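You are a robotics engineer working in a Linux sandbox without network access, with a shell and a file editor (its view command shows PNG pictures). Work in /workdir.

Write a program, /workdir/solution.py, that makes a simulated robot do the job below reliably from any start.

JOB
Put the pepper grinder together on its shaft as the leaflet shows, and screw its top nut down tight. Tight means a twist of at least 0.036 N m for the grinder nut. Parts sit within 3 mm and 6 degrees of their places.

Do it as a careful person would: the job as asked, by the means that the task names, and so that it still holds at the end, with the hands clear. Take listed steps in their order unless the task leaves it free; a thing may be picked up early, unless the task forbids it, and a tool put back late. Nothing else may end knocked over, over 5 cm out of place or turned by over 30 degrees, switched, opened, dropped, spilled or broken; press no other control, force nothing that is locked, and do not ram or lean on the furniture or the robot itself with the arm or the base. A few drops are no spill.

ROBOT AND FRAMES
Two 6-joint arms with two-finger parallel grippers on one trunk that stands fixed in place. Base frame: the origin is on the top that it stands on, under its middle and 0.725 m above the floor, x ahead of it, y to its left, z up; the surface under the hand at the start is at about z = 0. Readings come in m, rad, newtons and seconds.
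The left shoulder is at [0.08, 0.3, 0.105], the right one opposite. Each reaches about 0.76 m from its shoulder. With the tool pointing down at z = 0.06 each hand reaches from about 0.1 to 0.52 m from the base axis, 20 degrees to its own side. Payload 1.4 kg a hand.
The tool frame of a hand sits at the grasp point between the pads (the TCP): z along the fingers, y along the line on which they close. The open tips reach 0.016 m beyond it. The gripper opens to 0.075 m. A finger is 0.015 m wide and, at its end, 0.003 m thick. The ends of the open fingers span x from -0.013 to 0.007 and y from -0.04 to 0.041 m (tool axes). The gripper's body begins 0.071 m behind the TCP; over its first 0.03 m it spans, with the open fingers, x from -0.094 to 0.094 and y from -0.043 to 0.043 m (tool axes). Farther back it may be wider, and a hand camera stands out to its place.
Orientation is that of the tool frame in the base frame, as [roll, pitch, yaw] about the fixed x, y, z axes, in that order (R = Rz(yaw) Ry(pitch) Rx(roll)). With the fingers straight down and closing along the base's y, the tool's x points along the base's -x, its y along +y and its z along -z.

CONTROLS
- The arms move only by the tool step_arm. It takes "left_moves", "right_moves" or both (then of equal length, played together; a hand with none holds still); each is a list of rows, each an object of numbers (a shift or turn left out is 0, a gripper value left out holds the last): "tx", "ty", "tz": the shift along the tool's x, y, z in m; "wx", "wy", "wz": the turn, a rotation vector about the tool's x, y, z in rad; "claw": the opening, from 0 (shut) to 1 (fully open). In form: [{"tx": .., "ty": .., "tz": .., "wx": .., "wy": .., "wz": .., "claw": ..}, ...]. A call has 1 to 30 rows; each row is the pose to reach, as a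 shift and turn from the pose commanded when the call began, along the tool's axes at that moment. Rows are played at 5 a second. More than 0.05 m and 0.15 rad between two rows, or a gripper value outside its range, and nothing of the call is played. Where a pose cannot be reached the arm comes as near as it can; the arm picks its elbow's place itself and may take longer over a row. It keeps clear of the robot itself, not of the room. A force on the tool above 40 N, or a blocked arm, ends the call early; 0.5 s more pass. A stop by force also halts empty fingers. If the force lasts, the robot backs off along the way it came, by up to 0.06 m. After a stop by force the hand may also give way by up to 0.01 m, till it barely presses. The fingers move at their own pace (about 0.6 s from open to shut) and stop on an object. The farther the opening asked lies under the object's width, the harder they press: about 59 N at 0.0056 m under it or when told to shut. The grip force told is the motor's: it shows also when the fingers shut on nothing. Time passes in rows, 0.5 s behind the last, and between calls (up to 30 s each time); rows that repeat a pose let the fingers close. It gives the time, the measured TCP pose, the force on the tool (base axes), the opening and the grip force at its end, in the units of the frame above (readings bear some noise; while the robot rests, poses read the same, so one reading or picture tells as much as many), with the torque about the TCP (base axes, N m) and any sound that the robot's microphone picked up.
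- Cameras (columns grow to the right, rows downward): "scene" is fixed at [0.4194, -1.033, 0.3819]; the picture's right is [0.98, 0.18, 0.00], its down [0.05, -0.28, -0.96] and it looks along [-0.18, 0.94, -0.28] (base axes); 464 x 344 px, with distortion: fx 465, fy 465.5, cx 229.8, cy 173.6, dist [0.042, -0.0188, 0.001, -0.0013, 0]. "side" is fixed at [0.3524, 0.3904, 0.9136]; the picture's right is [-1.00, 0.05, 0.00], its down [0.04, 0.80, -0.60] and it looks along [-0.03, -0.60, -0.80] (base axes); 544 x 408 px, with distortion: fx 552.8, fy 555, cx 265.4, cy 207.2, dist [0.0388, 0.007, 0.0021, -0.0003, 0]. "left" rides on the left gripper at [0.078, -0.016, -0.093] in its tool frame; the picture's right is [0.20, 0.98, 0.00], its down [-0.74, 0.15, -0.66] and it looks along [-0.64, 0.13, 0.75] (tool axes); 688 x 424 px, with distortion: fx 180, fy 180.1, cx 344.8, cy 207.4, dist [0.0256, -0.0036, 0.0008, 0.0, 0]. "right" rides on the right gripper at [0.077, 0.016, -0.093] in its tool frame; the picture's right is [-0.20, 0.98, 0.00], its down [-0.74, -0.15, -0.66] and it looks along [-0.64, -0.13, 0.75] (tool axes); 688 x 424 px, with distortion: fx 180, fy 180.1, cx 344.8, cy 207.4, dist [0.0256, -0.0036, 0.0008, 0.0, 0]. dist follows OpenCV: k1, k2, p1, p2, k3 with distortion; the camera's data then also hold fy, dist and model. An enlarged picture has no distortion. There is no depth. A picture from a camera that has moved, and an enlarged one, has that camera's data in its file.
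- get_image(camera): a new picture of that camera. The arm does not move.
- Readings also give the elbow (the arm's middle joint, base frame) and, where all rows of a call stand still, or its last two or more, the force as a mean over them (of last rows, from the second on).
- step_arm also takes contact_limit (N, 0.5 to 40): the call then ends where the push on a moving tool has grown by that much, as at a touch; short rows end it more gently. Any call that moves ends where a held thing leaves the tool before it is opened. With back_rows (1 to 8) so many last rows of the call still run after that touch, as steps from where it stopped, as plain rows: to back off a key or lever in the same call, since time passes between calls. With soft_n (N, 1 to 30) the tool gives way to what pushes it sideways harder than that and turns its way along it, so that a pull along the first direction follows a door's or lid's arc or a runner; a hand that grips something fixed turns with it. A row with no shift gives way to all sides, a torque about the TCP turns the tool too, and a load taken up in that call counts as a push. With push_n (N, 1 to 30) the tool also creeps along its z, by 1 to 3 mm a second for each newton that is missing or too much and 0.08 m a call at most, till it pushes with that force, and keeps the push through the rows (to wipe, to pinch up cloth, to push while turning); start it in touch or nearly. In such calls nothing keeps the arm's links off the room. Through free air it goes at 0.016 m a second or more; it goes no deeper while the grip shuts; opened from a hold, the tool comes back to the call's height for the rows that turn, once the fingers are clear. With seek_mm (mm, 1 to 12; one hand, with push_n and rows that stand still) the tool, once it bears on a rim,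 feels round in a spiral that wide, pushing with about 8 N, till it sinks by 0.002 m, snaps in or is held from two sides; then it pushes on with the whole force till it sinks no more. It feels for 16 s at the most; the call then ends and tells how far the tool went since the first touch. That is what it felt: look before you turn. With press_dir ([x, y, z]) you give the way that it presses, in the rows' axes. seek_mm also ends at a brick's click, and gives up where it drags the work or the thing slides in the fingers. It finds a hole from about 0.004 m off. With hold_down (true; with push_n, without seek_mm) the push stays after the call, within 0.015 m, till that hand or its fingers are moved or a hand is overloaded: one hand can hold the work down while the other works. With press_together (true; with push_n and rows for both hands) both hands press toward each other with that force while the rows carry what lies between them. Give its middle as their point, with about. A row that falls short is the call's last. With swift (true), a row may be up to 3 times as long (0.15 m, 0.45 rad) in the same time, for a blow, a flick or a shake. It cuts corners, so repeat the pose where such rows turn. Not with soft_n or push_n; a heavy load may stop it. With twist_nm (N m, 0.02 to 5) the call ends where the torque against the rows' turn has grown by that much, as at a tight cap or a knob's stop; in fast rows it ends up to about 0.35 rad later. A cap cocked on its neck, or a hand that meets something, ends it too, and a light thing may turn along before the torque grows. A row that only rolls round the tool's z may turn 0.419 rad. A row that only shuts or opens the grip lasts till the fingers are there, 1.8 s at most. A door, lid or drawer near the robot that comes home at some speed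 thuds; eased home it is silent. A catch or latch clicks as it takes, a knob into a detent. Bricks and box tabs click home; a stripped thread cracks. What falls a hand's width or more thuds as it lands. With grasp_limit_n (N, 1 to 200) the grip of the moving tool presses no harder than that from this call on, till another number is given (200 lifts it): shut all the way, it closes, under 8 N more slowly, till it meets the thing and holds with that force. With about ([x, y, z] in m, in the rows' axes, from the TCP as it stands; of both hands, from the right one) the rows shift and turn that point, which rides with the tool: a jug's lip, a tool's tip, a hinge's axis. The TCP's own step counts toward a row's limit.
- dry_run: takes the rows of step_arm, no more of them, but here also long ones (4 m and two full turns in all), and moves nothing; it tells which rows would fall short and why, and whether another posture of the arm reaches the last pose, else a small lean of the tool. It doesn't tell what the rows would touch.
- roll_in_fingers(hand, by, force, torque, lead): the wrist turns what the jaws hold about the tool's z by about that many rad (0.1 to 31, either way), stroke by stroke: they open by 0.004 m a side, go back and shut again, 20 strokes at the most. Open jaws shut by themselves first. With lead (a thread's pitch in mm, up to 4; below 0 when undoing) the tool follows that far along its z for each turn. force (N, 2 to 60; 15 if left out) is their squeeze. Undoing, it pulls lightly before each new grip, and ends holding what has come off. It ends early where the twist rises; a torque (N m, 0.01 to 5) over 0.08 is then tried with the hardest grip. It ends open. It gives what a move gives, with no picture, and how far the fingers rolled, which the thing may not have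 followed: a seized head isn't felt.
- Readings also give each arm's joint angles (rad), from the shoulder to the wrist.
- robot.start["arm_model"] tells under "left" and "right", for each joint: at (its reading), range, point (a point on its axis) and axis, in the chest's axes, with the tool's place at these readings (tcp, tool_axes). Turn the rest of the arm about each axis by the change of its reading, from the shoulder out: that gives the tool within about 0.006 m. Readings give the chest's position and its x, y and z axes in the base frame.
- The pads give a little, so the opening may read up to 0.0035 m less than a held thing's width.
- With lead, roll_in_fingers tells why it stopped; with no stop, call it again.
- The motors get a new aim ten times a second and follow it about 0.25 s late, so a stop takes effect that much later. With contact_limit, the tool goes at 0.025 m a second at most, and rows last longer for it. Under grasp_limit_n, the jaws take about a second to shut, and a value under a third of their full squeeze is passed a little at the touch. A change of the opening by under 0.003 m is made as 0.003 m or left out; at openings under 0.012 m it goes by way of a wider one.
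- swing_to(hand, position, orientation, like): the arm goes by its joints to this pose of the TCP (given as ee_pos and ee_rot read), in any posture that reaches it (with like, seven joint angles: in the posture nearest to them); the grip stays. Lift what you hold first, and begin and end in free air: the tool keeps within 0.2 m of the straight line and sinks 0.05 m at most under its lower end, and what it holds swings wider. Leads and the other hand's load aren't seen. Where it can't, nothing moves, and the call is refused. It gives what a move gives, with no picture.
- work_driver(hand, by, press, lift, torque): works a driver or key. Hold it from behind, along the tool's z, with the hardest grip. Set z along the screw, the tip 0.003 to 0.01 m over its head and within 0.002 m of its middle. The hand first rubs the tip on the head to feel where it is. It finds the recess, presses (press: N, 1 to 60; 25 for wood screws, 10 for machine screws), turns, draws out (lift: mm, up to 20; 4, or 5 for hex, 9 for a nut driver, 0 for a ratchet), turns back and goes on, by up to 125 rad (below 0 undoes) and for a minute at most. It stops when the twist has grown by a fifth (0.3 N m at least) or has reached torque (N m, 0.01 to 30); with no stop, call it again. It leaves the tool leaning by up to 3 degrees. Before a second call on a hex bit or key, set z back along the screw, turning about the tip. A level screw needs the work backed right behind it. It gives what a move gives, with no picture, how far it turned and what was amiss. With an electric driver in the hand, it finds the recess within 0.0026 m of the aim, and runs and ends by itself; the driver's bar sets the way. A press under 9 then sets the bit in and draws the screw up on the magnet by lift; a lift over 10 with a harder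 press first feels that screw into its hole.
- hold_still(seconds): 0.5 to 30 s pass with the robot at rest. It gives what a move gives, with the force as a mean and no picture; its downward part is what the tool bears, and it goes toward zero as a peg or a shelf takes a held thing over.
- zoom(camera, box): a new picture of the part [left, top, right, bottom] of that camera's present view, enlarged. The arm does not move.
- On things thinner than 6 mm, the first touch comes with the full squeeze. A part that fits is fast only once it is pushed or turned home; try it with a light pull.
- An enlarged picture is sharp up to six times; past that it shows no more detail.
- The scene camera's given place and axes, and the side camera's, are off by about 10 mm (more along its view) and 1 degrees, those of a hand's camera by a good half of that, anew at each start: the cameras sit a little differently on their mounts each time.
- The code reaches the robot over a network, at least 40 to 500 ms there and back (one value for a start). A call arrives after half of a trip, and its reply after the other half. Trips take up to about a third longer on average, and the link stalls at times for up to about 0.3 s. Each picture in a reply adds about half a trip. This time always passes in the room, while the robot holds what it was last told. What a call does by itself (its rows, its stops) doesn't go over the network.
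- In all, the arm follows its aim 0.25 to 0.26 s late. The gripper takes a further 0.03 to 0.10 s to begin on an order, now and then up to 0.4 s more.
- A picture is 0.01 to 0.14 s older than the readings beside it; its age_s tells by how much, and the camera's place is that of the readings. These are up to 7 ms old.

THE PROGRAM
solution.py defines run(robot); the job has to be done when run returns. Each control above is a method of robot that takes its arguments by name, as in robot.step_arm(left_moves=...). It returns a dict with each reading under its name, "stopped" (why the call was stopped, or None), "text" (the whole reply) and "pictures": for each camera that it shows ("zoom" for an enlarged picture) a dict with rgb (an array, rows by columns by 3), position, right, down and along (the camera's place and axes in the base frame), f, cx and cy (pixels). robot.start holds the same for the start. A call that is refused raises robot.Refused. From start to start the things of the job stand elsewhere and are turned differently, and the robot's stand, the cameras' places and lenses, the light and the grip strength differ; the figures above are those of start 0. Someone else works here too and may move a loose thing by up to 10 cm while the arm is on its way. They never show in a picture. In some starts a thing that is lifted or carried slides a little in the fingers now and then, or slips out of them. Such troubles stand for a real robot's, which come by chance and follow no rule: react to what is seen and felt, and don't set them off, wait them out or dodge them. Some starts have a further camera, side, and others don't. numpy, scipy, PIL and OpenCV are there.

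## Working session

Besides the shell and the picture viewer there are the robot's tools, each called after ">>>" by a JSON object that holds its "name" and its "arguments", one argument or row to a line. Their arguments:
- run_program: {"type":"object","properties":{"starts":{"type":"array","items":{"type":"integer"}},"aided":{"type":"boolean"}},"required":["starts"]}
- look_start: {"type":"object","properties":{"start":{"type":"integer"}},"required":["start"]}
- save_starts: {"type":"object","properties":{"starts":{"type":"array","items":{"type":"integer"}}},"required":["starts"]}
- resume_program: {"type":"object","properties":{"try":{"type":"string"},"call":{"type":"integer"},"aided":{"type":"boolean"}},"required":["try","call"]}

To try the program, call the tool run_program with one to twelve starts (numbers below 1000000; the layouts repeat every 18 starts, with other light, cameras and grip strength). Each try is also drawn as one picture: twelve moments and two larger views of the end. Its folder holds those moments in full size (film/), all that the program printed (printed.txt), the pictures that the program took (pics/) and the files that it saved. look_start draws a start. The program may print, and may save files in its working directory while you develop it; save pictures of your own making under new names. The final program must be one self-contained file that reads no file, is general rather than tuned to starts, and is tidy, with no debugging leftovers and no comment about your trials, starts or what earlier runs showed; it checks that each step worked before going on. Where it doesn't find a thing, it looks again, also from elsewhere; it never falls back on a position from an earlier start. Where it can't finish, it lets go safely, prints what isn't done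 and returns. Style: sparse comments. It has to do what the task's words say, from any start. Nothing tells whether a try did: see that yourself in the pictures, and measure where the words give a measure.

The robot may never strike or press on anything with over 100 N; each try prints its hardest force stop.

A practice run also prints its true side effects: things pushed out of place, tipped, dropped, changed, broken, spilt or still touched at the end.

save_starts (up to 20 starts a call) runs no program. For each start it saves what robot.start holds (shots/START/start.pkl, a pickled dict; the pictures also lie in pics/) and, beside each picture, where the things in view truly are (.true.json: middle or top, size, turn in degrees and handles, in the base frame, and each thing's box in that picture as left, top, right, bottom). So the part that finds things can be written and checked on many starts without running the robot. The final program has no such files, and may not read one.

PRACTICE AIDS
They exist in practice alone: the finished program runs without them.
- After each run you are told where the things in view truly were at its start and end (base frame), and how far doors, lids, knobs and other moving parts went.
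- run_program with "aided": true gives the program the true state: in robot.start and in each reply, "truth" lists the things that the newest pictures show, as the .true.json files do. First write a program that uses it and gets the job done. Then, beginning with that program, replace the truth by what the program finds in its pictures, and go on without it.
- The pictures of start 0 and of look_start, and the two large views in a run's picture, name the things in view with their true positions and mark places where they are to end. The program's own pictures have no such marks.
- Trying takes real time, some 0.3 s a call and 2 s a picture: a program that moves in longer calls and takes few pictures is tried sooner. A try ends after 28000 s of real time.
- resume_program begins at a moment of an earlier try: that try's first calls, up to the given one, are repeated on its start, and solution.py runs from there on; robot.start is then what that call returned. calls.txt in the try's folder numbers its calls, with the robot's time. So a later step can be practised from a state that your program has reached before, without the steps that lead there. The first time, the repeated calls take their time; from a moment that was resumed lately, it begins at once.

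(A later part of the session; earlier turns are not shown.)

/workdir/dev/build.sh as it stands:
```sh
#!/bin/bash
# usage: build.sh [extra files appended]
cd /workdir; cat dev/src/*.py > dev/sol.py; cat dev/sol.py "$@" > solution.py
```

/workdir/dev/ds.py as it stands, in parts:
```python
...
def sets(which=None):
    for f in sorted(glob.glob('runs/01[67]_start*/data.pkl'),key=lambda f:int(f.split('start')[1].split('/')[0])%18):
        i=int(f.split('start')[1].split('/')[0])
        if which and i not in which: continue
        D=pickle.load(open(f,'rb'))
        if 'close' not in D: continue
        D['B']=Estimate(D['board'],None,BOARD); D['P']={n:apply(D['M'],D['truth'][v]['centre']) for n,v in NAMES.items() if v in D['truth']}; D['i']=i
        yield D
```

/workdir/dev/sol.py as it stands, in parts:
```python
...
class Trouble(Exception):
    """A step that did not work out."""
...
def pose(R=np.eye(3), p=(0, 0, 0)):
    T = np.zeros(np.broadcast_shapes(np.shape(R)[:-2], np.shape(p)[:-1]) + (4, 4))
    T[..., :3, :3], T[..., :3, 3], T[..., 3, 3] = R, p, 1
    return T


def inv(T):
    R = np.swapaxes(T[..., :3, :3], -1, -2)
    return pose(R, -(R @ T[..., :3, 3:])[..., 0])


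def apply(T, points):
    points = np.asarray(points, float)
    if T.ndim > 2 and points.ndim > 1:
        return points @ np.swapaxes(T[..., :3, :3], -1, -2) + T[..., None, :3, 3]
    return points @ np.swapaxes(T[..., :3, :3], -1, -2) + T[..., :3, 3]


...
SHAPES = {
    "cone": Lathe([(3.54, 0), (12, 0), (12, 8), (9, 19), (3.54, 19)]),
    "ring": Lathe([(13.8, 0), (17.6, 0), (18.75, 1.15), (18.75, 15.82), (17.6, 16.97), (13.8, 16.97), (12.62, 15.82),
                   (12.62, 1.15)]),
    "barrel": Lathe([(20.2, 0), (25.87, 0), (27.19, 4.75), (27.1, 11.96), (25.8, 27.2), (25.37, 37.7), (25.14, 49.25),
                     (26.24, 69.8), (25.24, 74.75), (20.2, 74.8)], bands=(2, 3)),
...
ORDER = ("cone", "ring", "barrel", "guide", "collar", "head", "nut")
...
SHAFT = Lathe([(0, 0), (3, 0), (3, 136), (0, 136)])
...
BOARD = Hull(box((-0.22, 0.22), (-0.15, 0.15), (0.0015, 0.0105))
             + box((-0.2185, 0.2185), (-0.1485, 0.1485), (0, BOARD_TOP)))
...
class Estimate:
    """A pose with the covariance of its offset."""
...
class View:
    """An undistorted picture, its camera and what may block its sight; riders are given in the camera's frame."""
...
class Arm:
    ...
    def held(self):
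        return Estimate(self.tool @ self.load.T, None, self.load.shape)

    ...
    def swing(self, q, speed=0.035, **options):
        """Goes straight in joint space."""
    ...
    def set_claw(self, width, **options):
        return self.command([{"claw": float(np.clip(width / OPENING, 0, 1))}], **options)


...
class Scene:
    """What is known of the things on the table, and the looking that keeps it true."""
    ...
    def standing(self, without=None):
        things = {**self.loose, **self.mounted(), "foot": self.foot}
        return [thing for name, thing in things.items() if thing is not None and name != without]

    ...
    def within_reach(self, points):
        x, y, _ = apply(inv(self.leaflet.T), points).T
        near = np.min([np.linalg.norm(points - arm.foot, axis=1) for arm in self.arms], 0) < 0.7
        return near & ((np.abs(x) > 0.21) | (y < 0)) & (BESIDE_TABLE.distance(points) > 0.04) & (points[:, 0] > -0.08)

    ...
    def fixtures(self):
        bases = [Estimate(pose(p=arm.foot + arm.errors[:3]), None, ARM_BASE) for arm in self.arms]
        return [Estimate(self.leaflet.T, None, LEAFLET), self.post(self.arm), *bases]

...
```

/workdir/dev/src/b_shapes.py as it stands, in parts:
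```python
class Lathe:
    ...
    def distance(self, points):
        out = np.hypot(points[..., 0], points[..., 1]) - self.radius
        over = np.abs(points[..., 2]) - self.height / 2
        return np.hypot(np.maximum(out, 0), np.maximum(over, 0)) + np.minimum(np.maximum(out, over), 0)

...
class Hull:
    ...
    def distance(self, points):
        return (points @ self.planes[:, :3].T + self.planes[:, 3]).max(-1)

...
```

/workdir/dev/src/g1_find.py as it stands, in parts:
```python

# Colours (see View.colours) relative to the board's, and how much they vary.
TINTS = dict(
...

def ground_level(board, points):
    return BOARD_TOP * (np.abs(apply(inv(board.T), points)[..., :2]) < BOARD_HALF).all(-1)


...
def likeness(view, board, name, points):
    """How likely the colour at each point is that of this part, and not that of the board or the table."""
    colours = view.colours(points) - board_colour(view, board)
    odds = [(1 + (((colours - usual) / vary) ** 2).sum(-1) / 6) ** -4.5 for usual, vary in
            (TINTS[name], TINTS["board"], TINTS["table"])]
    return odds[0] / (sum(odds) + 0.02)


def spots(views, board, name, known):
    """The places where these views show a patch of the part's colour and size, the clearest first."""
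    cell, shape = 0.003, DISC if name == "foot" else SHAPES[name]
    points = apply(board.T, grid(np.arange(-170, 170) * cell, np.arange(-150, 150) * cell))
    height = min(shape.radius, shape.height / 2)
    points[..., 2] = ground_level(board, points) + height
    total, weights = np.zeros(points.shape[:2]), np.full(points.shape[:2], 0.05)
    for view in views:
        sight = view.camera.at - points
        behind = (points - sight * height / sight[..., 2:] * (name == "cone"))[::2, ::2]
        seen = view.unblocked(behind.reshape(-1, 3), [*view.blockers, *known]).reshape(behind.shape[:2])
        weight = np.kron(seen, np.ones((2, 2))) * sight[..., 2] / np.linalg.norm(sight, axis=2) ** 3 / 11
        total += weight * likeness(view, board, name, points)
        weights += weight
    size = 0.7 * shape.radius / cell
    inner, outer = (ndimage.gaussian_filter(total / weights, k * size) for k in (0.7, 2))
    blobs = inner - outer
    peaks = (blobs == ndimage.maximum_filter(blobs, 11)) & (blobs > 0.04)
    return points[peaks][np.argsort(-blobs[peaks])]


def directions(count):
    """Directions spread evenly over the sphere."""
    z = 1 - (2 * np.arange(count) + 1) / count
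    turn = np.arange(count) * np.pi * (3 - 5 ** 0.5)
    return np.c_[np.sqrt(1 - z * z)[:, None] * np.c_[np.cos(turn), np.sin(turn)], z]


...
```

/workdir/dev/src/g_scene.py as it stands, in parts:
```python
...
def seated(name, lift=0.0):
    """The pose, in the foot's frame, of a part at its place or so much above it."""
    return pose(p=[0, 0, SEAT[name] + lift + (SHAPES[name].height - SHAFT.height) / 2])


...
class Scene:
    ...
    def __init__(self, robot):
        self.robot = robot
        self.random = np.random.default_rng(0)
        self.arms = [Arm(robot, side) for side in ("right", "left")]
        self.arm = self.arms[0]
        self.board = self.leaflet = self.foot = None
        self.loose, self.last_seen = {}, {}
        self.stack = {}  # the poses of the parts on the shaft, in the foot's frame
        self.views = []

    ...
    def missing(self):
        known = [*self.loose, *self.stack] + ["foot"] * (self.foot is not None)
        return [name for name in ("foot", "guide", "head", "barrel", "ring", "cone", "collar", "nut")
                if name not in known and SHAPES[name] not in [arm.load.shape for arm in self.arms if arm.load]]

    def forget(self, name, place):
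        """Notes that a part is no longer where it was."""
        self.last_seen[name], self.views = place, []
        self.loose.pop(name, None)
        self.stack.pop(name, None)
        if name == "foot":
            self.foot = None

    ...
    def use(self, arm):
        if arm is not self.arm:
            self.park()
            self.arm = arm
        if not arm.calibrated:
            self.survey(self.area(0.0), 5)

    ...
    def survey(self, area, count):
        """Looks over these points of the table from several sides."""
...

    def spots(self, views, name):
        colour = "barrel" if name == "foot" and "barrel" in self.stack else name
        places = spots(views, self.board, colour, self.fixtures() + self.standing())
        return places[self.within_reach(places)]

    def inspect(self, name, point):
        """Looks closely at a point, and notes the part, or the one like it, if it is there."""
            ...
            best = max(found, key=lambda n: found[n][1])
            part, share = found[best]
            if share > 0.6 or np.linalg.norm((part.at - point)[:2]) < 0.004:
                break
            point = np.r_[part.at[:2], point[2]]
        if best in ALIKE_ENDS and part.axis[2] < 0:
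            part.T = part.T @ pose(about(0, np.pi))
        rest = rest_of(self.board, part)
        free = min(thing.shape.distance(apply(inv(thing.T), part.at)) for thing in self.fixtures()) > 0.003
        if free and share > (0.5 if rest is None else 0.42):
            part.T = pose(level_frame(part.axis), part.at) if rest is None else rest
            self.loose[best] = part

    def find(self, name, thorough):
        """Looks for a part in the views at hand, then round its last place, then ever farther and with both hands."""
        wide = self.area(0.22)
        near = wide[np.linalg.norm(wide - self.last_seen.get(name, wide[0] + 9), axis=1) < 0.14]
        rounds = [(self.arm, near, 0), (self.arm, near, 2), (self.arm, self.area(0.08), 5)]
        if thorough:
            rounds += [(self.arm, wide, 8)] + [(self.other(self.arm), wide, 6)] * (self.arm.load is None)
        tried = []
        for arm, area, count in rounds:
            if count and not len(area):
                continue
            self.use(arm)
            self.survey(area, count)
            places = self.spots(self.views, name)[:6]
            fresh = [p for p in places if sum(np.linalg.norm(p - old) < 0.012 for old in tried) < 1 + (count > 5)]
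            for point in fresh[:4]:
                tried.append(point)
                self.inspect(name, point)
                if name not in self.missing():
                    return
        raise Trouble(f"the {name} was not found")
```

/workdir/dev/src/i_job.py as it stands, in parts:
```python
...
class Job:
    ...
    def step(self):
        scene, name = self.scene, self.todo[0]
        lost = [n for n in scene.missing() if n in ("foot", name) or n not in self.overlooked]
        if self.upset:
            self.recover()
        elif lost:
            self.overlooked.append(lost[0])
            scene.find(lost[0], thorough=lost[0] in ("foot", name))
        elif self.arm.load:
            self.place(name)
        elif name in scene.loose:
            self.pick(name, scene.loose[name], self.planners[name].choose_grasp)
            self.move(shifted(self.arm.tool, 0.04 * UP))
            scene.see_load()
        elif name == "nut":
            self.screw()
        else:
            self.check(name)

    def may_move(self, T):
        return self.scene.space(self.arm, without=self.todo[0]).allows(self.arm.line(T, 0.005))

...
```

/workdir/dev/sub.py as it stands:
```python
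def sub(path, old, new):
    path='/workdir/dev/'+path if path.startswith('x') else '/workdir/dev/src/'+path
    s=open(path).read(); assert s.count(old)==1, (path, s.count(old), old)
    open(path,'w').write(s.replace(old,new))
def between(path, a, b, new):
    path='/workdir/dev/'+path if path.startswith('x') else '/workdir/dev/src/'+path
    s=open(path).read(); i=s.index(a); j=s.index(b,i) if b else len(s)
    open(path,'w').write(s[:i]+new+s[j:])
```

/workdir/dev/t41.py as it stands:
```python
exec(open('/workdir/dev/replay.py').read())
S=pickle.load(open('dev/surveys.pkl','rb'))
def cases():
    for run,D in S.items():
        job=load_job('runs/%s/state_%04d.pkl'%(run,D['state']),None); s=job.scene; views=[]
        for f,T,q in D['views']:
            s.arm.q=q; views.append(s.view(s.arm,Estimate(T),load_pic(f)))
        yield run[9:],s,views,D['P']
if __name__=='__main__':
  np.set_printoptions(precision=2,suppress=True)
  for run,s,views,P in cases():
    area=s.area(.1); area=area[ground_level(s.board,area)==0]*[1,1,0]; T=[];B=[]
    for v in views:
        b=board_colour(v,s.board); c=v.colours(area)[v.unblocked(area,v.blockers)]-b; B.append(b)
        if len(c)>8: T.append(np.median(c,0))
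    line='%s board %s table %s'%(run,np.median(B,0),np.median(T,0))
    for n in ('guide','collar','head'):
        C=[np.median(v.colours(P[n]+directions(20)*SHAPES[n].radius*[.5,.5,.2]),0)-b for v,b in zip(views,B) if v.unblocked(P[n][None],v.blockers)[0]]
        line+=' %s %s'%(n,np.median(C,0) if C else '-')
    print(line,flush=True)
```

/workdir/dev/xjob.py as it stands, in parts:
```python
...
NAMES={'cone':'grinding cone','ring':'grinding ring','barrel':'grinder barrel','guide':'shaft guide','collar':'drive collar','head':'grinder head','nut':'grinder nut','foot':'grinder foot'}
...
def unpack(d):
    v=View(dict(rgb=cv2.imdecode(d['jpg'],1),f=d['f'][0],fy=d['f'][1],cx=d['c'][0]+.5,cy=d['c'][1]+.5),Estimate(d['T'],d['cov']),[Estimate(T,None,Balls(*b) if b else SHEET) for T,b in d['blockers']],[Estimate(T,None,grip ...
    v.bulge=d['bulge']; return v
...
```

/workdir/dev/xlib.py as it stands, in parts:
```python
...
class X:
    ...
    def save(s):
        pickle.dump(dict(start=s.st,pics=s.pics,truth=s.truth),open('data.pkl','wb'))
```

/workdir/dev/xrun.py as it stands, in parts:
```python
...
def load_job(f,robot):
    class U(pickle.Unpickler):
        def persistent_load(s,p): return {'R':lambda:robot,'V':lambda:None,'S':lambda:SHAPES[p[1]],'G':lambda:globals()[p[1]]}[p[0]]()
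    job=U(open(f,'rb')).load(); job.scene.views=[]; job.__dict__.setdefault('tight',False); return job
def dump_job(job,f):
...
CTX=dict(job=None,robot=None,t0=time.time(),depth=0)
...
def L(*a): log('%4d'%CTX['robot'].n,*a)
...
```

```bash
cd /workdir && cat > dev/t42.py <<'E'
"""rank and score of the true spot for each part, on all survey sets"""
__name__='x'
exec(open('/workdir/dev/t41.py').read())
src=open('dev/src/g1_find.py').read(); exec(src[src.index('def spots'):src.index('def directions')].replace('    return points[peaks]','    spots.sc=-np.sort(-blobs[peaks])\n    return points[peaks]'))
def old():
    for f in sorted(glob.glob('runs/01[67]_start*/data.pkl')):
        D=pickle.load(open(f,'rb'))
        if 'close' not in D: continue
        s=load_job('runs/029_start211/state_0014.pkl',None).scene; s.board=Estimate(D['board'],None,BOARD); s.leaflet.T=D['leaflet']
        V=[unpack(v) for v in D['survey']]
        for v in V: v.blockers[-1].T=D['leaflet']
        yield f.split('start')[1].split('/')[0],s,V,{n:apply(D['M'],D['truth'][v]['centre']) for n,v in NAMES.items() if v in D['truth']}
import itertools
for run,s,views,P in (old() if 'old' in sys.argv else cases()):
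    line='%4s'%run
    for n in ("foot", "guide", "head", "barrel", "ring", "cone", "collar", "nut"):
        if n not in P: continue
        colour=n; places=spots(views,s.board,n,s.fixtures()+s.standing()); ok=s.within_reach(places); places,sc=places[ok],spots.sc[ok]
        d=np.linalg.norm((places-P[n])[:,:2],axis=1)
        if len(d) and d.min()<.015+SHAPES[n].radius*.7: k=d.argmin(); line+=' %s %d/%d:%.2f(%.2f)'%(n[:3],k,len(d),sc[k],np.r_[np.delete(sc,k),0].max())
        else: line+=' %s ---NONE/%d-----'%(n[:3],len(d))
        e=Estimate(pose(p=P[n]),None,SHAPES[n])
        if n=='foot': s.foot=e
        else: s.loose[n]=e
    print(line,flush=True)
E
python dev/t42.py > /tmp/before_new.txt & python dev/t42.py old > /tmp/before_old.txt; wait; cat /tmp/before_new.txt /tmp/before_old.txt
```

```text
 100 foo 0/7:0.51(0.29) gui 0/1:0.50(0.00) hea 0/32:0.44(0.26) bar 0/32:0.46(0.23) rin 0/18:0.33(0.16) con 0/8:0.49(0.09) col 0/72:0.40(0.10) nut ---NONE/56-----
 101 foo 0/11:0.38(0.30) gui 0/24:0.21(0.10) hea 0/23:0.34(0.27) bar 0/18:0.37(0.24) rin 0/12:0.33(0.13) con 0/22:0.50(0.25) col 0/99:0.43(0.16) nut 0/47:0.47(0.32)
 103 foo 0/11:0.58(0.30) gui 0/1:0.12(0.00) hea 0/26:0.44(0.39) bar 0/15:0.46(0.30) rin 0/22:0.43(0.23) con 0/7:0.53(0.22) col 0/61:0.45(0.11) nut 0/60:0.43(0.40)
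 104 foo 0/6:0.56(0.28) gui 0/1:0.55(0.00) hea 0/24:0.50(0.29) bar 0/16:0.45(0.25) rin 0/13:0.47(0.16) con 0/12:0.53(0.19) col 0/47:0.39(0.15) nut 4/38:0.39(0.48)
 105 foo 0/9:0.54(0.29) gui 0/1:0.44(0.00) hea 0/28:0.46(0.22) bar 0/15:0.44(0.31) rin 0/19:0.43(0.23) con 0/9:0.41(0.11) col 0/41:0.30(0.14) nut 0/52:0.56(0.51)
 107 foo 0/12:0.54(0.21) gui 0/5:0.53(0.06) hea 0/23:0.43(0.29) bar 0/19:0.45(0.28) rin 0/15:0.32(0.15) con 0/10:0.48(0.34) col 0/61:0.39(0.21) nut 0/54:0.51(0.39)
 114 foo 0/13:0.52(0.33) gui 0/1:0.06(0.00) hea 0/33:0.41(0.38) bar 0/14:0.50(0.27) rin 0/14:0.44(0.15) con 0/10:0.38(0.26) col 0/70:0.29(0.23) nut 0/70:0.55(0.43)
  96 foo 0/9:0.58(0.27) gui 0/1:0.24(0.00) hea 0/25:0.37(0.35) bar 0/16:0.50(0.25) rin 0/18:0.45(0.13) con 0/10:0.45(0.25) col 0/58:0.28(0.08) nut 0/60:0.55(0.44)
 201 foo 0/11:0.61(0.26) gui 0/1:0.57(0.00) hea 0/22:0.48(0.34) bar ---NONE/14----- rin 0/12:0.49(0.24) con 0/15:0.51(0.27) col 0/69:0.46(0.12) nut 0/43:0.57(0.41)
 202 foo 0/10:0.60(0.30) gui 0/1:0.50(0.00) hea 0/31:0.50(0.16) bar 0/17:0.43(0.21) rin 0/14:0.45(0.19) con 0/11:0.51(0.31) col 0/56:0.50(0.12) nut 0/52:0.55(0.40)
 204 foo 0/14:0.59(0.37) gui 0/1:0.54(0.00) hea 0/26:0.44(0.28) bar 0/20:0.49(0.29) rin 0/18:0.38(0.19) con 0/10:0.51(0.33) col 0/67:0.34(0.13) nut 0/67:0.54(0.41)
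 206 foo 0/11:0.55(0.30) gui 0/10:0.34(0.11) hea 0/28:0.47(0.36) bar 0/21:0.53(0.33) rin 0/10:0.35(0.21) con ---NONE/15----- col 0/52:0.21(0.17) nut 0/37:0.54(0.37)
 207 foo 0/8:0.58(0.27) gui 0/1:0.49(0.00) hea 0/26:0.44(0.24) bar 0/24:0.31(0.23) rin 0/18:0.33(0.18) con 0/6:0.43(0.25) col 0/52:0.40(0.09) nut 0/44:0.52(0.32)
 210 foo 0/7:0.60(0.33) gui 0/1:0.56(0.00) hea 0/23:0.47(0.18) bar 0/16:0.43(0.16) rin 0/16:0.38(0.23) con 0/7:0.50(0.25) col 0/43:0.48(0.13) nut 0/32:0.59(0.44)
 211 foo 0/14:0.56(0.30) gui ---NONE/0----- hea 0/19:0.35(0.29) bar 0/6:0.49(0.26) rin 0/21:0.43(0.18) con 0/7:0.40(0.20) col 0/51:0.47(0.11) nut 0/65:0.45(0.43)
 212 foo 0/9:0.55(0.29) gui 0/1:0.54(0.00) hea 0/21:0.48(0.35) bar 0/19:0.44(0.25) rin 0/16:0.42(0.13) con 0/11:0.53(0.19) col 0/60:0.32(0.15) nut 7/67:0.29(0.46)
   0 foo 0/13:0.58(0.27) gui 0/4:0.58(0.08) hea 0/33:0.51(0.24) bar 0/25:0.48(0.27) rin 0/16:0.41(0.20) con 0/17:0.51(0.32) col 0/69:0.41(0.18) nut 0/62:0.52(0.43)
  10 foo 0/14:0.55(0.30) gui 0/1:0.57(0.00) hea 0/14:0.43(0.28) bar 0/9:0.43(0.28) rin 0/20:0.44(0.17) con 0/17:0.52(0.46) col 0/46:0.38(0.13) nut 0/67:0.57(0.42)
  19 foo 0/7:0.60(0.30) gui 0/1:0.56(0.00) hea 0/24:0.52(0.28) bar 0/18:0.46(0.32) rin 0/13:0.38(0.16) con 0/14:0.54(0.34) col 0/41:0.38(0.15) nut 0/32:0.57(0.43)
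   2 foo 0/9:0.59(0.28) gui 0/1:0.56(0.00) hea 0/22:0.48(0.19) bar 0/16:0.46(0.23) rin 0/11:0.39(0.24) con 0/21:0.54(0.29) col 0/47:0.40(0.18) nut 0/44:0.54(0.44)
  21 foo 0/12:0.60(0.29) gui 0/1:0.57(0.00) hea 0/25:0.47(0.29) bar ---NONE/15----- rin 0/13:0.40(0.16) con 0/16:0.54(0.30) col 0/50:0.45(0.12) nut 0/42:0.54(0.39)
  23 foo 0/12:0.55(0.24) gui 0/21:0.54(0.17) hea 0/25:0.31(0.24) bar 0/25:0.30(0.23) rin 0/17:0.42(0.22) con 0/13:0.44(0.38) col 0/38:0.43(0.13) nut 0/57:0.52(0.47)
  27 foo 0/12:0.57(0.25) gui 0/1:0.51(0.00) hea 0/23:0.45(0.21) bar 0/20:0.41(0.22) rin 0/16:0.40(0.12) con 0/23:0.47(0.34) col 0/57:0.39(0.16) nut 0/47:0.53(0.42)
  29 foo 0/11:0.52(0.30) gui 0/1:0.55(0.00) hea 0/15:0.50(0.32) bar 0/10:0.50(0.20) rin 0/11:0.36(0.18) con 0/17:0.49(0.20) col 0/42:0.42(0.10) nut 0/38:0.55(0.46)
   4 foo 0/9:0.59(0.28) gui 0/1:0.57(0.00) hea 0/22:0.52(0.28) bar 0/15:0.50(0.26) rin 0/13:0.47(0.09) con 0/25:0.48(0.35) col 0/64:0.46(0.19) nut 0/36:0.55(0.41)
   6 foo 0/11:0.60(0.30) gui 0/1:0.53(0.00) hea 0/26:0.40(0.34) bar 0/15:0.48(0.25) rin 0/18:0.41(0.25) con 0/8:0.51(0.26) col 0/40:0.34(0.34) nut 0/66:0.54(0.42)
   8 foo 0/11:0.60(0.26) gui 0/1:0.54(0.00) hea 0/24:0.50(0.33) bar 0/17:0.50(0.28) rin 0/14:0.34(0.23) con 0/17:0.53(0.36) col 0/47:0.34(0.15) nut 0/43:0.58(0.46)
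  12 foo 0/7:0.60(0.28) gui 0/2:0.55(0.04) hea 0/25:0.49(0.24) bar 0/15:0.46(0.35) rin 0/13:0.35(0.24) con 0/12:0.49(0.32) col 0/93:0.44(0.19) nut 0/31:0.55(0.41)
  14 foo 0/8:0.58(0.30) gui 0/1:0.54(0.00) hea 0/28:0.48(0.32) bar 0/21:0.45(0.27) rin 0/18:0.44(0.17) con 0/10:0.55(0.23) col 0/71:0.37(0.16) nut 0/47:0.43(0.41)
  16 foo 0/12:0.56(0.25) gui 0/1:0.57(0.00) hea 0/29:0.42(0.26) bar 0/20:0.31(0.26) rin 0/17:0.45(0.22) con 0/24:0.51(0.26) col 0/50:0.47(0.16) nut 0/63:0.56(0.34)
  31 foo 0/9:0.57(0.35) gui 0/1:0.18(0.00) hea 0/33:0.45(0.37) bar 0/22:0.45(0.32) rin 0/18:0.37(0.16) con 0/4:0.53(0.16) col 0/61:0.41(0.14) nut 1/45:0.41(0.41)
  33 foo 0/9:0.56(0.26) gui 0/21:0.41(0.27) hea 0/37:0.44(0.20) bar 0/28:0.48(0.28) rin 0/15:0.36(0.11) con 0/11:0.49(0.22) col 0/35:0.37(0.11) nut 0/39:0.49(0.42)
  35 foo 0/11:0.59(0.29) gui 0/1:0.56(0.00) hea 0/23:0.44(0.40) bar 0/16:0.51(0.28) rin 0/15:0.28(0.12) con 0/11:0.49(0.31) col 0/46:0.41(0.10) nut 0/64:0.57(0.44)
  49 foo 0/11:0.58(0.26) gui 0/2:0.43(0.05) hea 0/22:0.45(0.37) bar 0/17:0.45(0.34) rin 0/18:0.42(0.15) con 0/13:0.53(0.20) col 0/61:0.43(0.14) nut 0/52:0.45(0.40)
```

```bash
cd /workdir && cat > /tmp/a6.py <<'E'
__name__='x'
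exec(open('/workdir/dev/t41.py').read())
src=open('dev/src/g1_find.py').read(); exec(src[src.index('def spots'):src.index('def directions')].replace('    return points[peaks]','    spots.sc=-np.sort(-blobs[peaks]); spots.map=total/weights; spots.w=weights\n    return points[peaks]'))
ims=[]
for run,s,views,P in cases():
    if run not in ('104','212','211','103','105','100'): continue
    s.foot=Estimate(pose(p=P['foot']),None,SHAPES['foot'])
    for n in ORDER[:-1]: s.loose[n]=Estimate(pose(p=P[n]),None,SHAPES[n])
    places=s.spots(views,'nut'); odd=spots.map
    im=np.dstack([odd*255,odd*255,np.maximum(odd*255,(spots.w<.2)*90)]).clip(0,255).astype(np.uint8); im=cv2.resize(im,None,fx=1.3,fy=1.3)
    U=lambda p:tuple(((apply(inv(s.board.T),p)[:2]+[.51,.45])/.003*1.3).astype(int))
    for k,p in enumerate(places[:10]): cv2.circle(im,U(p),7,(255,0,0),1)
    cv2.circle(im,U(P['nut']),12,(0,255,0),1); cv2.putText(im,run,(4,14),0,.5,(255,0,255))
    cv2.line(im,U(apply(s.leaflet.T,[-.21,0,0])),U(apply(s.leaflet.T,[.21,0,0])),(255,255,0),1); ims.append(im)
Image.fromarray(np.vstack([np.hstack(ims[:3]),np.hstack(ims[3:])])).save('/tmp/m.png')
E
python /tmp/a6.py
```

```text
(no output)
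```

View /tmp/m.png

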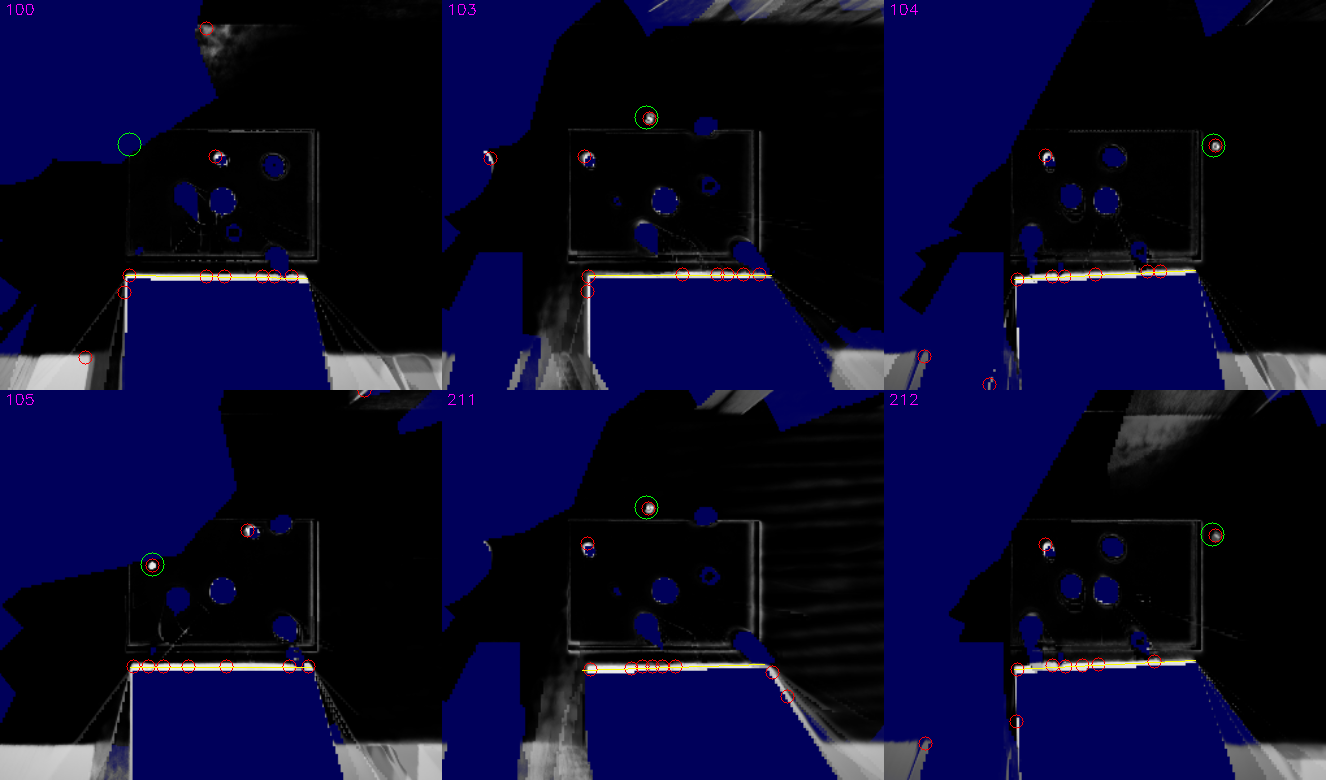

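```bash
cd /workdir && cat > /tmp/e3.py <<'E'
exec(open('/workdir/dev/sub.py').read())
between('g1_find.py','# Colours (see View','def ground_level','''# The colours (see View.colours) that a thing shows, relative to the board's, each with how much it varies.
TINTS = dict(
    board=[((0, 0, 0), (0.04, 0.05, 0.17))],
    table=[((-0.42, 0.28, -0.2), (0.04, 0.13, 0.2))],
    cone=[((-0.15, -0.19, 0.26), (0.04, 0.05, 0.15))],
    ring=[((-0.13, -0.1, -1.6), (0.1, 0.2, 0.4))],
    barrel=[((-0.63, 0.65, -1.1), (0.08, 0.25, 0.25))],
    guide=[((-0.72, 1.25, -0.18), (0.06, 0.45, 0.14)), ((-0.66, 0.55, -0.18), (0.06, 0.22, 0.14)),
           ((-0.52, 0.1, -0.22), (0.05, 0.1, 0.14))],
    collar=[((-0.33, 1.2, -0.48), (0.06, 0.4, 0.22))],
    head=[((-0.57, 0.2, -0.87), (0.09, 0.2, 0.2))],
    nut=[((-0.17, -0.17, -0.1), (0.05, 0.08, 0.25)), ((-0.2, -0.12, -0.55), (0.06, 0.09, 0.3))],
    foot=[((-0.17, -0.19, -0.05), (0.04, 0.05, 0.22))])


''')
sub('g1_find.py','''    odds = [(1 + (((colours - usual) / vary) ** 2).sum(-1) / 6) ** -4.5 for usual, vary in
            (TINTS[name], TINTS["board"], TINTS["table"])]
''','''    odds = [sum((1 + (((colours - usual) / vary) ** 2).sum(-1) / 6) ** -4.5 for usual, vary in TINTS[thing])
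            for thing in (name, "board", "table")]
''')
sub('g1_find.py','(name == "cone"))[::2, ::2]','(name in ("cone", "nut")))[::2, ::2]')
sub('g_scene.py','''        free = min(thing.shape.distance(apply(inv(thing.T), part.at)) for thing in self.fixtures()) > 0.003
        if free and share''','''        if self.vacant(part.at) and share''')
sub('g_scene.py','''    def spots(self, views, name):
''','''    def vacant(self, points):
        things = self.fixtures() + self.standing()
        return np.min([thing.shape.distance(apply(inv(thing.T), points)) for thing in things], 0) > 0.003

    def spots(self, views, name):
''')
sub('g_scene.py','return places[self.within_reach(places)]','return places[self.within_reach(places) & self.vacant(places)]')
E
python /tmp/e3.py; sed -i 's/ok=s.within_reach(places);/ok=s.within_reach(places)\&s.vacant(places);/' dev/t42.py; cat dev/src/b_shapes.py | grep -n "def distance" -A8; python dev/t42.py > /tmp/after_new.txt & python dev/t42.py old > /tmp/after_old.txt; wait; cat /tmp/after_new.txt; cut -c1-5,26-70,130- /tmp/after_old.txt
```

```text
30:    def distance(self, points):
31-        out = np.hypot(points[..., 0], points[..., 1]) - self.radius
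32-        over = np.abs(points[..., 2]) - self.height / 2
33-        return np.hypot(np.maximum(out, 0), np.maximum(over, 0)) + np.minimum(np.maximum(out, over), 0)
34-
35-    def hides(self, points, eye):
36-        ray = unit(eye - points)
37-        a = (ray[:, :2] ** 2).sum(1) + 1e-12
38-        b = (ray[:, :2] * points[:, :2]).sum(1) / a
--
87:    def distance(self, points):
88-        return (points @ self.planes[:, :3].T + self.planes[:, 3]).max(-1)
89-
90-    def hides(self, points, eye):
91-        a = points @ self.planes[:, :3].T + self.planes[:, 3] + 0.2 * MM
92-        b = eye @ self.planes[:, :3].T + self.planes[:, 3] + 0.2 * MM
93-        t = a / np.where(np.abs(a - b) < 1e-12, 1e-12, a - b)
94-        enter, leave = np.where(a > 0, t, 0).max(-1), np.where(b > 0, t, 1).min(-1)
95-        return (enter < leave) & ~((a > 0) & (b > 0)).any(-1)
--
127:    def distance(self, points):
128-        return np.min([piece.distance(points) for piece in self.pieces], 0)
129-
130-    def hides(self, points, eye):
131-        return np.any([piece.hides(points, eye) for piece in self.pieces], 0)
132-
133-    def edges(self, eye, gap):
134-        found = [np.vstack(x) for x in zip(*(p.edges(eye, gap) for p in self.pieces[:self.drawn]))]
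135-        seen = ~self.hides(found[0], eye)
--
143:    def distance(self, points):
144-        squares = (points ** 2).sum(-1)[..., None] + (self.centres ** 2).sum(1) - 2 * points @ self.centres.T
145-        return (np.sqrt(np.maximum(squares, 0)) - self.radii).min(-1)
146-
147-    def hides(self, points, eye):
148-        ray, to = (eye - points)[..., None, :], self.centres - points[..., None, :]
149-        t = np.clip((to * ray).sum(-1) / (ray * ray).sum(-1), 0, 1)
150-        return (np.linalg.norm(to - t[..., None] * ray, axis=-1) < self.radii).any(-1)
151-
 100 foo 0/6:0.52(0.29) gui 0/3:0.57(0.08) hea 0/30:0.45(0.23) bar 0/33:0.47(0.23) rin 0/19:0.35(0.17) con 0/9:0.51(0.11) col 0/114:0.38(0.18) nut ---NONE/77-----
 101 foo 0/11:0.39(0.29) gui 0/34:0.38(0.16) hea 0/25:0.28(0.24) bar 0/18:0.37(0.22) rin 0/13:0.35(0.16) con 0/19:0.49(0.23) col 0/129:0.39(0.22) nut 0/45:0.52(0.31)
 103 foo 0/10:0.58(0.31) gui 0/2:0.45(0.11) hea 0/28:0.46(0.37) bar 0/16:0.46(0.30) rin 0/24:0.44(0.25) con 0/8:0.53(0.26) col 0/86:0.46(0.18) nut 0/74:0.45(0.31)
 104 foo 0/6:0.57(0.29) gui 0/8:0.56(0.24) hea 0/25:0.47(0.26) bar 0/15:0.44(0.25) rin 0/13:0.46(0.19) con 0/12:0.53(0.19) col 0/66:0.37(0.21) nut 0/63:0.46(0.27)
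 105 foo 0/10:0.56(0.30) gui 0/4:0.50(0.05) hea 0/30:0.48(0.24) bar 0/17:0.46(0.31) rin 0/18:0.43(0.23) con 0/10:0.46(0.16) col 0/78:0.26(0.19) nut 0/63:0.58(0.33)
 107 foo 0/11:0.55(0.23) gui 0/11:0.53(0.17) hea 0/23:0.43(0.26) bar 0/19:0.46(0.28) rin 0/21:0.32(0.18) con 0/9:0.46(0.39) col 0/91:0.40(0.30) nut 0/67:0.52(0.33)
 114 foo 0/13:0.52(0.34) gui 0/2:0.32(0.06) hea 0/33:0.44(0.34) bar 0/16:0.51(0.27) rin 0/21:0.45(0.16) con 0/12:0.44(0.33) col 0/105:0.26(0.24) nut 0/109:0.55(0.32)
  96 foo 0/9:0.58(0.27) gui 0/1:0.51(0.00) hea 0/27:0.41(0.31) bar 0/15:0.50(0.25) rin 0/18:0.46(0.17) con 0/11:0.48(0.32) col 0/73:0.26(0.18) nut 0/75:0.55(0.39)
 201 foo 0/12:0.61(0.27) gui 0/8:0.57(0.07) hea 0/28:0.46(0.32) bar ---NONE/15----- rin 0/15:0.49(0.28) con 0/16:0.52(0.34) col 0/82:0.47(0.19) nut 0/58:0.55(0.38)
 202 foo 0/10:0.60(0.31) gui 0/1:0.56(0.00) hea 0/37:0.49(0.20) bar 0/18:0.45(0.20) rin 0/21:0.47(0.23) con 0/11:0.53(0.37) col 0/88:0.50(0.17) nut 0/70:0.55(0.32)
 204 foo 0/14:0.60(0.38) gui 0/1:0.54(0.00) hea 0/27:0.45(0.31) bar 0/20:0.50(0.29) rin 0/18:0.38(0.27) con 0/8:0.52(0.38) col 0/81:0.30(0.24) nut 0/72:0.54(0.34)
 206 foo 0/11:0.55(0.31) gui 0/24:0.51(0.17) hea 0/31:0.46(0.30) bar 0/26:0.53(0.32) rin 0/12:0.36(0.23) con ---NONE/12----- col 1/84:0.22(0.22) nut 0/52:0.56(0.39)
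 207 foo 0/8:0.58(0.27) gui 0/2:0.51(0.05) hea 0/35:0.44(0.26) bar 0/23:0.33(0.24) rin 0/22:0.32(0.20) con 0/7:0.46(0.29) col 0/92:0.40(0.16) nut 0/53:0.56(0.40)
 210 foo 0/6:0.60(0.34) gui 0/2:0.59(0.05) hea 0/30:0.49(0.20) bar 0/19:0.43(0.12) rin 0/17:0.40(0.24) con 0/8:0.50(0.33) col 0/82:0.49(0.20) nut 0/52:0.58(0.46)
 211 foo 0/14:0.57(0.30) gui 0/2:0.38(0.04) hea 0/22:0.39(0.25) bar 0/7:0.50(0.27) rin 0/23:0.46(0.19) con 0/10:0.48(0.26) col 0/67:0.47(0.14) nut 0/80:0.53(0.34)
 212 foo 0/9:0.56(0.30) gui 0/2:0.58(0.08) hea 0/20:0.47(0.32) bar 0/18:0.44(0.25) rin 0/17:0.43(0.18) con 0/13:0.53(0.19) col 0/68:0.31(0.19) nut 0/78:0.43(0.33)
   0 gui 0/22:0.58(0.11) hea 0/36:0.50(0.22) bar 00/103:0.38(0.23) nut 0/89:0.52(0.39)
  10 gui 0/2:0.57(0.09) hea 0/23:0.44(0.26) bar 0//88:0.36(0.17) nut 0/86:0.58(0.47)
  19 ui 0/2:0.55(0.05) hea 0/24:0.53(0.26) bar 0/178:0.36(0.19) nut 0/50:0.57(0.41)
   2 ui 0/6:0.54(0.07) hea 0/25:0.48(0.21) bar 0/179:0.41(0.22) nut 0/68:0.54(0.34)
  21 gui 0/8:0.58(0.10) hea 0/27:0.45(0.26) bar 4//81:0.45(0.16) nut 0/61:0.55(0.36)
  23 gui 0/25:0.55(0.21) hea 0/29:0.27(0.25) bar 00/52:0.43(0.19) nut 0/70:0.53(0.31)
  27 gui 0/2:0.51(0.07) hea 0/26:0.44(0.18) bar 0//85:0.38(0.24) nut 0/66:0.55(0.37)
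  29 gui 0/1:0.53(0.00) hea 0/23:0.50(0.28) bar 0/75:0.42(0.13) nut 0/61:0.56(0.34)
   4 ui 0/9:0.57(0.06) hea 0/22:0.51(0.28) bar 0/1100:0.45(0.24) nut 0/58:0.56(0.37)
   6 gui 0/3:0.53(0.05) hea 0/29:0.38(0.31) bar 0//79:0.33(0.35) nut 0/82:0.54(0.36)
   8 gui 0/6:0.56(0.06) hea 0/27:0.49(0.28) bar 0//77:0.33(0.20) nut 0/67:0.57(0.37)
  12 ui 0/10:0.58(0.06) hea 0/30:0.48(0.24) bar 0//103:0.44(0.24) nut 0/56:0.55(0.36)
  14 ui 0/8:0.56(0.07) hea 0/30:0.48(0.26) bar 0/281:0.35(0.21) nut 0/63:0.52(0.30)
  16 gui 0/8:0.57(0.23) hea 0/31:0.44(0.28) bar 1//101:0.47(0.23) nut 0/61:0.57(0.28)
  31 gui 0/2:0.41(0.09) hea 0/33:0.46(0.34) bar 0/89:0.41(0.19) nut 0/59:0.48(0.27)
  33 gui 0/41:0.42(0.32) hea 0/43:0.40(0.20) bar 00/61:0.34(0.14) nut 0/64:0.54(0.31)
  35 gui 0/3:0.55(0.09) hea 0/25:0.45(0.37) bar 0//64:0.41(0.16) nut 0/65:0.57(0.32)
  49 gui 0/8:0.49(0.10) hea 0/25:0.45(0.34) bar 0//82:0.41(0.22) nut 0/67:0.51(0.29)
```

```bash
cd /workdir && cat > /tmp/e4.py <<'E'
exec(open('/workdir/dev/sub.py').read())
sub('g1_find.py','collar=[((-0.33, 1.2, -0.48), (0.06, 0.4, 0.22))]','collar=[((-0.31, 1.3, -0.44), (0.06, 0.4, 0.2))]')
sub('g1_find.py','table=[((-0.42, 0.28, -0.2), (0.04, 0.13, 0.2))]','table=[((-0.42, 0.27, -0.2), (0.04, 0.12, 0.2)), ((-0.48, 0.55, -0.5), (0.045, 0.18, 0.25))]')
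sub('g_scene.py','''        things = self.fixtures() + self.standing()
        return np.min(''','''        things = self.fixtures() + self.standing("foot")
        if self.foot is not None:
            things.append(Estimate(self.foot.T, None, SHAFT))
        return np.min(''')
sub('g_scene.py','self.loose, self.last_seen = {}, {}','self.loose, self.last_seen, self.tried = {}, {}, {}')
sub('g_scene.py','self.last_seen[name], self.views = place, []','self.last_seen[name], self.tried[name], self.views = place, [], []')
between('g_scene.py','''        tried = []
        for arm, area, count in rounds:''',None,'''        tried = self.tried.setdefault(name, [])
        for arm, area, count in rounds:
            if count and not len(area):
                continue
            self.use(arm)
            self.survey(area, count)
            places = self.spots(self.views, name)
            ranks = [k + 6 * sum(np.linalg.norm(place - old) < 0.012 for old in tried) for k, place in enumerate(places)]
            for point in places[np.argsort(ranks)[:3]]:
                tried.append(point)
                self.inspect(name, point)
                if name not in self.missing():
                    return True
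        return False
''')
sub('i_job.py','''            self.overlooked.append(lost[0])
            scene.find(lost[0], thorough=lost[0] in ("foot", name))
''','''            self.seek(lost[0], due=lost[0] in ("foot", name))
''')
sub('i_job.py','''    def may_move(self, T):
''','''    def seek(self, name, due):
        """Looks for a part; one that is due and nowhere about is looked for on the shaft next."""
        self.overlooked.append(name)
        if not self.scene.find(name, thorough=due) and due:
            if name != "foot":
                self.scene.stack[name] = seated(name)
            raise Trouble(f"the {name} was not found")

    def may_move(self, T):
''')
sub('xrun.py',"job.__dict__.setdefault('tight',False);","job.scene.__dict__.setdefault('tried',{});")
E
python /tmp/e4.py; python dev/t42.py > /tmp/after_new.txt & python dev/t42.py old > /tmp/after_old.txt; wait; cat /tmp/after_new.txt /tmp/after_old.txt | awk '{print $1,$4,$5,$6,$7,$8,$9,$14,$15}' | paste - -
```

```text
100 gui 0/2:0.57(0.07) hea 0/13:0.44(0.19) bar 0/14:0.46(0.20) col 0/40:0.41(0.09)	101 gui 0/5:0.47(0.15) hea 0/12:0.28(0.24) bar 0/12:0.39(0.20) col 0/45:0.43(0.12)
103 gui 0/2:0.44(0.07) hea 0/15:0.45(0.36) bar 0/5:0.46(0.26) col 0/46:0.45(0.10)	104 gui 0/6:0.56(0.24) hea 0/18:0.46(0.27) bar 0/8:0.48(0.21) col 0/38:0.40(0.12)
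105 gui 0/2:0.49(0.05) hea 0/12:0.48(0.11) bar 0/6:0.45(0.30) col 0/38:0.33(0.11)	107 gui 0/3:0.54(0.14) hea 0/11:0.42(0.25) bar 0/12:0.44(0.27) col 0/35:0.39(0.11)
114 gui 0/1:0.27(0.00) hea 0/26:0.43(0.29) bar 0/8:0.49(0.25) col 0/54:0.32(0.12)	96 gui 0/1:0.49(0.00) hea 0/16:0.40(0.27) bar 0/9:0.49(0.23) col 0/51:0.30(0.08)
201 gui 0/4:0.57(0.07) hea 0/10:0.51(0.33) bar 0/4:0.44(0.07) col 0/36:0.46(0.12)	202 gui 0/1:0.56(0.00) hea 0/14:0.49(0.19) bar 0/6:0.46(0.17) col 0/39:0.50(0.09)
204 gui 0/1:0.54(0.00) hea 0/13:0.44(0.31) bar 0/8:0.49(0.28) col 0/47:0.37(0.21)	206 gui 0/7:0.51(0.10) hea 0/8:0.48(0.29) bar 0/13:0.53(0.33) col 0/40:0.23(0.12)
207 gui 0/3:0.51(0.04) hea 0/19:0.45(0.21) bar 0/10:0.32(0.15) col 0/26:0.40(0.08)	210 gui 0/1:0.59(0.00) hea 0/14:0.49(0.20) bar 0/7:0.45(0.11) col 0/36:0.48(0.10)
211 gui 0/1:0.37(0.00) hea 0/16:0.37(0.22) bar 0/5:0.49(0.24) col 0/51:0.47(0.11)	212 gui 0/2:0.57(0.06) hea 0/15:0.46(0.32) bar 0/10:0.46(0.23) col 0/42:0.34(0.13)
0 gui 0/4:0.58(0.08) hea 0/13:0.50(0.23) bar 0/6:0.49(0.08) col 0/35:0.42(0.14)	10 gui 0/2:0.57(0.08) hea 0/9:0.44(0.24) bar 0/5:0.43(0.26) col 0/28:0.39(0.12)
19 gui 0/2:0.56(0.04) hea 0/9:0.52(0.25) bar 0/8:0.47(0.11) col 0/28:0.40(0.13)	2 gui 0/3:0.55(0.05) hea 0/12:0.50(0.17) bar 0/6:0.48(0.21) col 0/32:0.39(0.15)
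21 gui 0/6:0.58(0.09) hea 0/9:0.49(0.28) bar ---NONE/7----- col 0/36:0.45(0.10)	23 gui 0/15:0.57(0.17) hea 0/18:0.29(0.14) bar 0/25:0.33(0.20) col 0/35:0.43(0.11)
27 gui 0/2:0.52(0.06) hea 0/10:0.45(0.18) bar 0/9:0.42(0.15) col 0/34:0.39(0.10)	29 gui 0/1:0.53(0.00) hea 0/16:0.50(0.26) bar 0/4:0.51(0.17) col 0/42:0.42(0.11)
4 gui 0/2:0.57(0.04) hea 0/12:0.50(0.27) bar 0/9:0.51(0.21) col 0/38:0.46(0.13)	6 gui 0/3:0.54(0.05) hea 0/22:0.41(0.30) bar 0/8:0.48(0.09) col 0/44:0.36(0.32)
8 gui 0/2:0.56(0.05) hea 0/15:0.51(0.24) bar 0/6:0.49(0.16) col 0/35:0.35(0.11)	12 gui 0/2:0.58(0.04) hea 0/12:0.48(0.20) bar 0/8:0.49(0.33) col 0/36:0.44(0.13)
14 gui 0/3:0.56(0.05) hea 0/15:0.47(0.28) bar 0/10:0.47(0.13) col 0/32:0.38(0.15)	16 gui 0/5:0.58(0.23) hea 0/11:0.42(0.30) bar 0/14:0.40(0.32) col 0/29:0.47(0.11)
31 gui 0/3:0.41(0.06) hea 0/15:0.45(0.34) bar 0/9:0.45(0.30) col 0/41:0.41(0.11)	33 gui 0/16:0.50(0.20) hea 0/18:0.41(0.15) bar 0/19:0.49(0.27) col 0/23:0.39(0.08)
35 gui 0/3:0.55(0.06) hea 0/19:0.45(0.35) bar 0/13:0.50(0.27) col 0/38:0.41(0.09)	49 gui 0/2:0.49(0.07) hea 0/8:0.45(0.34) bar 0/14:0.45(0.32) col 0/45:0.43(0.13)
```

```bash
cd /workdir; cat runs/0[12]*_start*/printed.txt | grep -i "^Setback" | sort | uniq -c | sort -rn; grep -l -i "slipped" runs/*/printed.txt; ls -d runs/0{18,19,2}*_start* | wc -l; grep -h -o "load [0-9.]*/[0-9]* d\[[^]]*\] [0-9.]*deg" runs/02[689]_start*/log.txt | tr -d '[]d' | awk '{x=$3;y=$4;z=$5; if (x*x+y*y+z*z>9 || $6+0>5) print}' | head -40
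```

```text
     60 Setback: the arm has no room to turn the nut
     12 Setback: the part is not to be seen between the fingers
     10 Setback: there is no way to grip the part
     10 Setback: there is no place to set the nut down
      7 Setback: the arm was stopped
      5 Setback: the nut is not where it was
      3 Setback: the guide is not where it was
      3 Setback: the collar is not where it was
      2 Setback: there is no way to grip the barrel
      2 Setback: the ring is not where it was
      2 Setback: the foot was not found
      2 Setback: the foot is not where it was
      2 Setback: the arm was stopped on its way
      1 Setback: there is no way to grip the collar
      1 Setback: the nut does not run down its thread
      1 Setback: the head is not on the shaft
      1 Setback: the hand has met something
      1 Setback: the guide was not found
      1 Setback: the cone is not where it was
      1 Setback: the barrel is not where it was
46
loa 0.45/23 -3.2 -1.4  4.6 3.0eg
loa 0.70/3 -2.5 -1.8  1.8 2.3eg
loa 0.59/23 -0.9 -2.3 -3.3 0.6eg
loa 0.82/1  2.  -0.2  5.4 5.2eg
loa 0.70/15   0.4 -13.1  35.7 1.3eg
loa 0.67/27  1.9 -1.3 -3.3 1.8eg
loa 0.73/25 17.   0.2 19.7 0.5eg
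loa 0.75/1  2.3 -0.1  2.5 1.1eg
loa 0.52/27  6.9  2.5 -7.  3.7eg
loa 0.49/27 -5.9 -2.3  6.7 0.4eg
loa 0.66/45  2.5 -0.   4.5 2.5eg
loa 0.82/1  2.5 -0.   3.1 2.6eg
loa 0.55/27  2.3  0.7 -2.1 4.4eg
loa 0.55/27 -3.8 -0.4  5.8 13.0eg
```

```bash
cd /workdir && cat > dev/exp10.py <<'E'


# dev experiment: drop some parts on the way
_drive=Scene.drive; DROP={}
def _dropping(s,corners):
    arm=s.arm
    if not DROP:
        rng=np.random.default_rng(int(s.robot.start['pictures']['right']['rgb'].sum()))
        DROP.update(rng=rng,names=list(rng.choice(ORDER,3,replace=False))); L('  will drop',DROP['names'])
    name=CTX['job'].todo[0] if CTX['job'] and CTX['job'].todo else None
    if arm.load and name in DROP['names']:
        DROP['names'].remove(name); k=DROP['rng'].integers(min(len(corners),2))
        _drive(s,corners[:k]); arm.swing(arm.q+(corners[k]-arm.q)*DROP['rng'].uniform(0,.6)); at=arm.held.at
        arm.set_claw(arm.width+.006); arm.set_claw(0); L('  DROPPED',name,at*1e3); corners=corners[k:]
    _drive(s,corners)
Scene.drive=_dropping
E
bash dev/build.sh dev/xjob.py dev/xrun.py dev/exp10.py; python dev/lint.py
```

```text
undefined []
unused []
unread attrs []
unknown attrs ['Refused', 'as_matrix', 'as_rotvec', 'choice', 'default_rng', 'dijkstra', 'equations', 'from_euler', 'from_matrix', 'from_rotvec', 'get_image', 'neighbors', 'simplices', 'start', 'step_arm', 'uniform']
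lines 2069 long []
```

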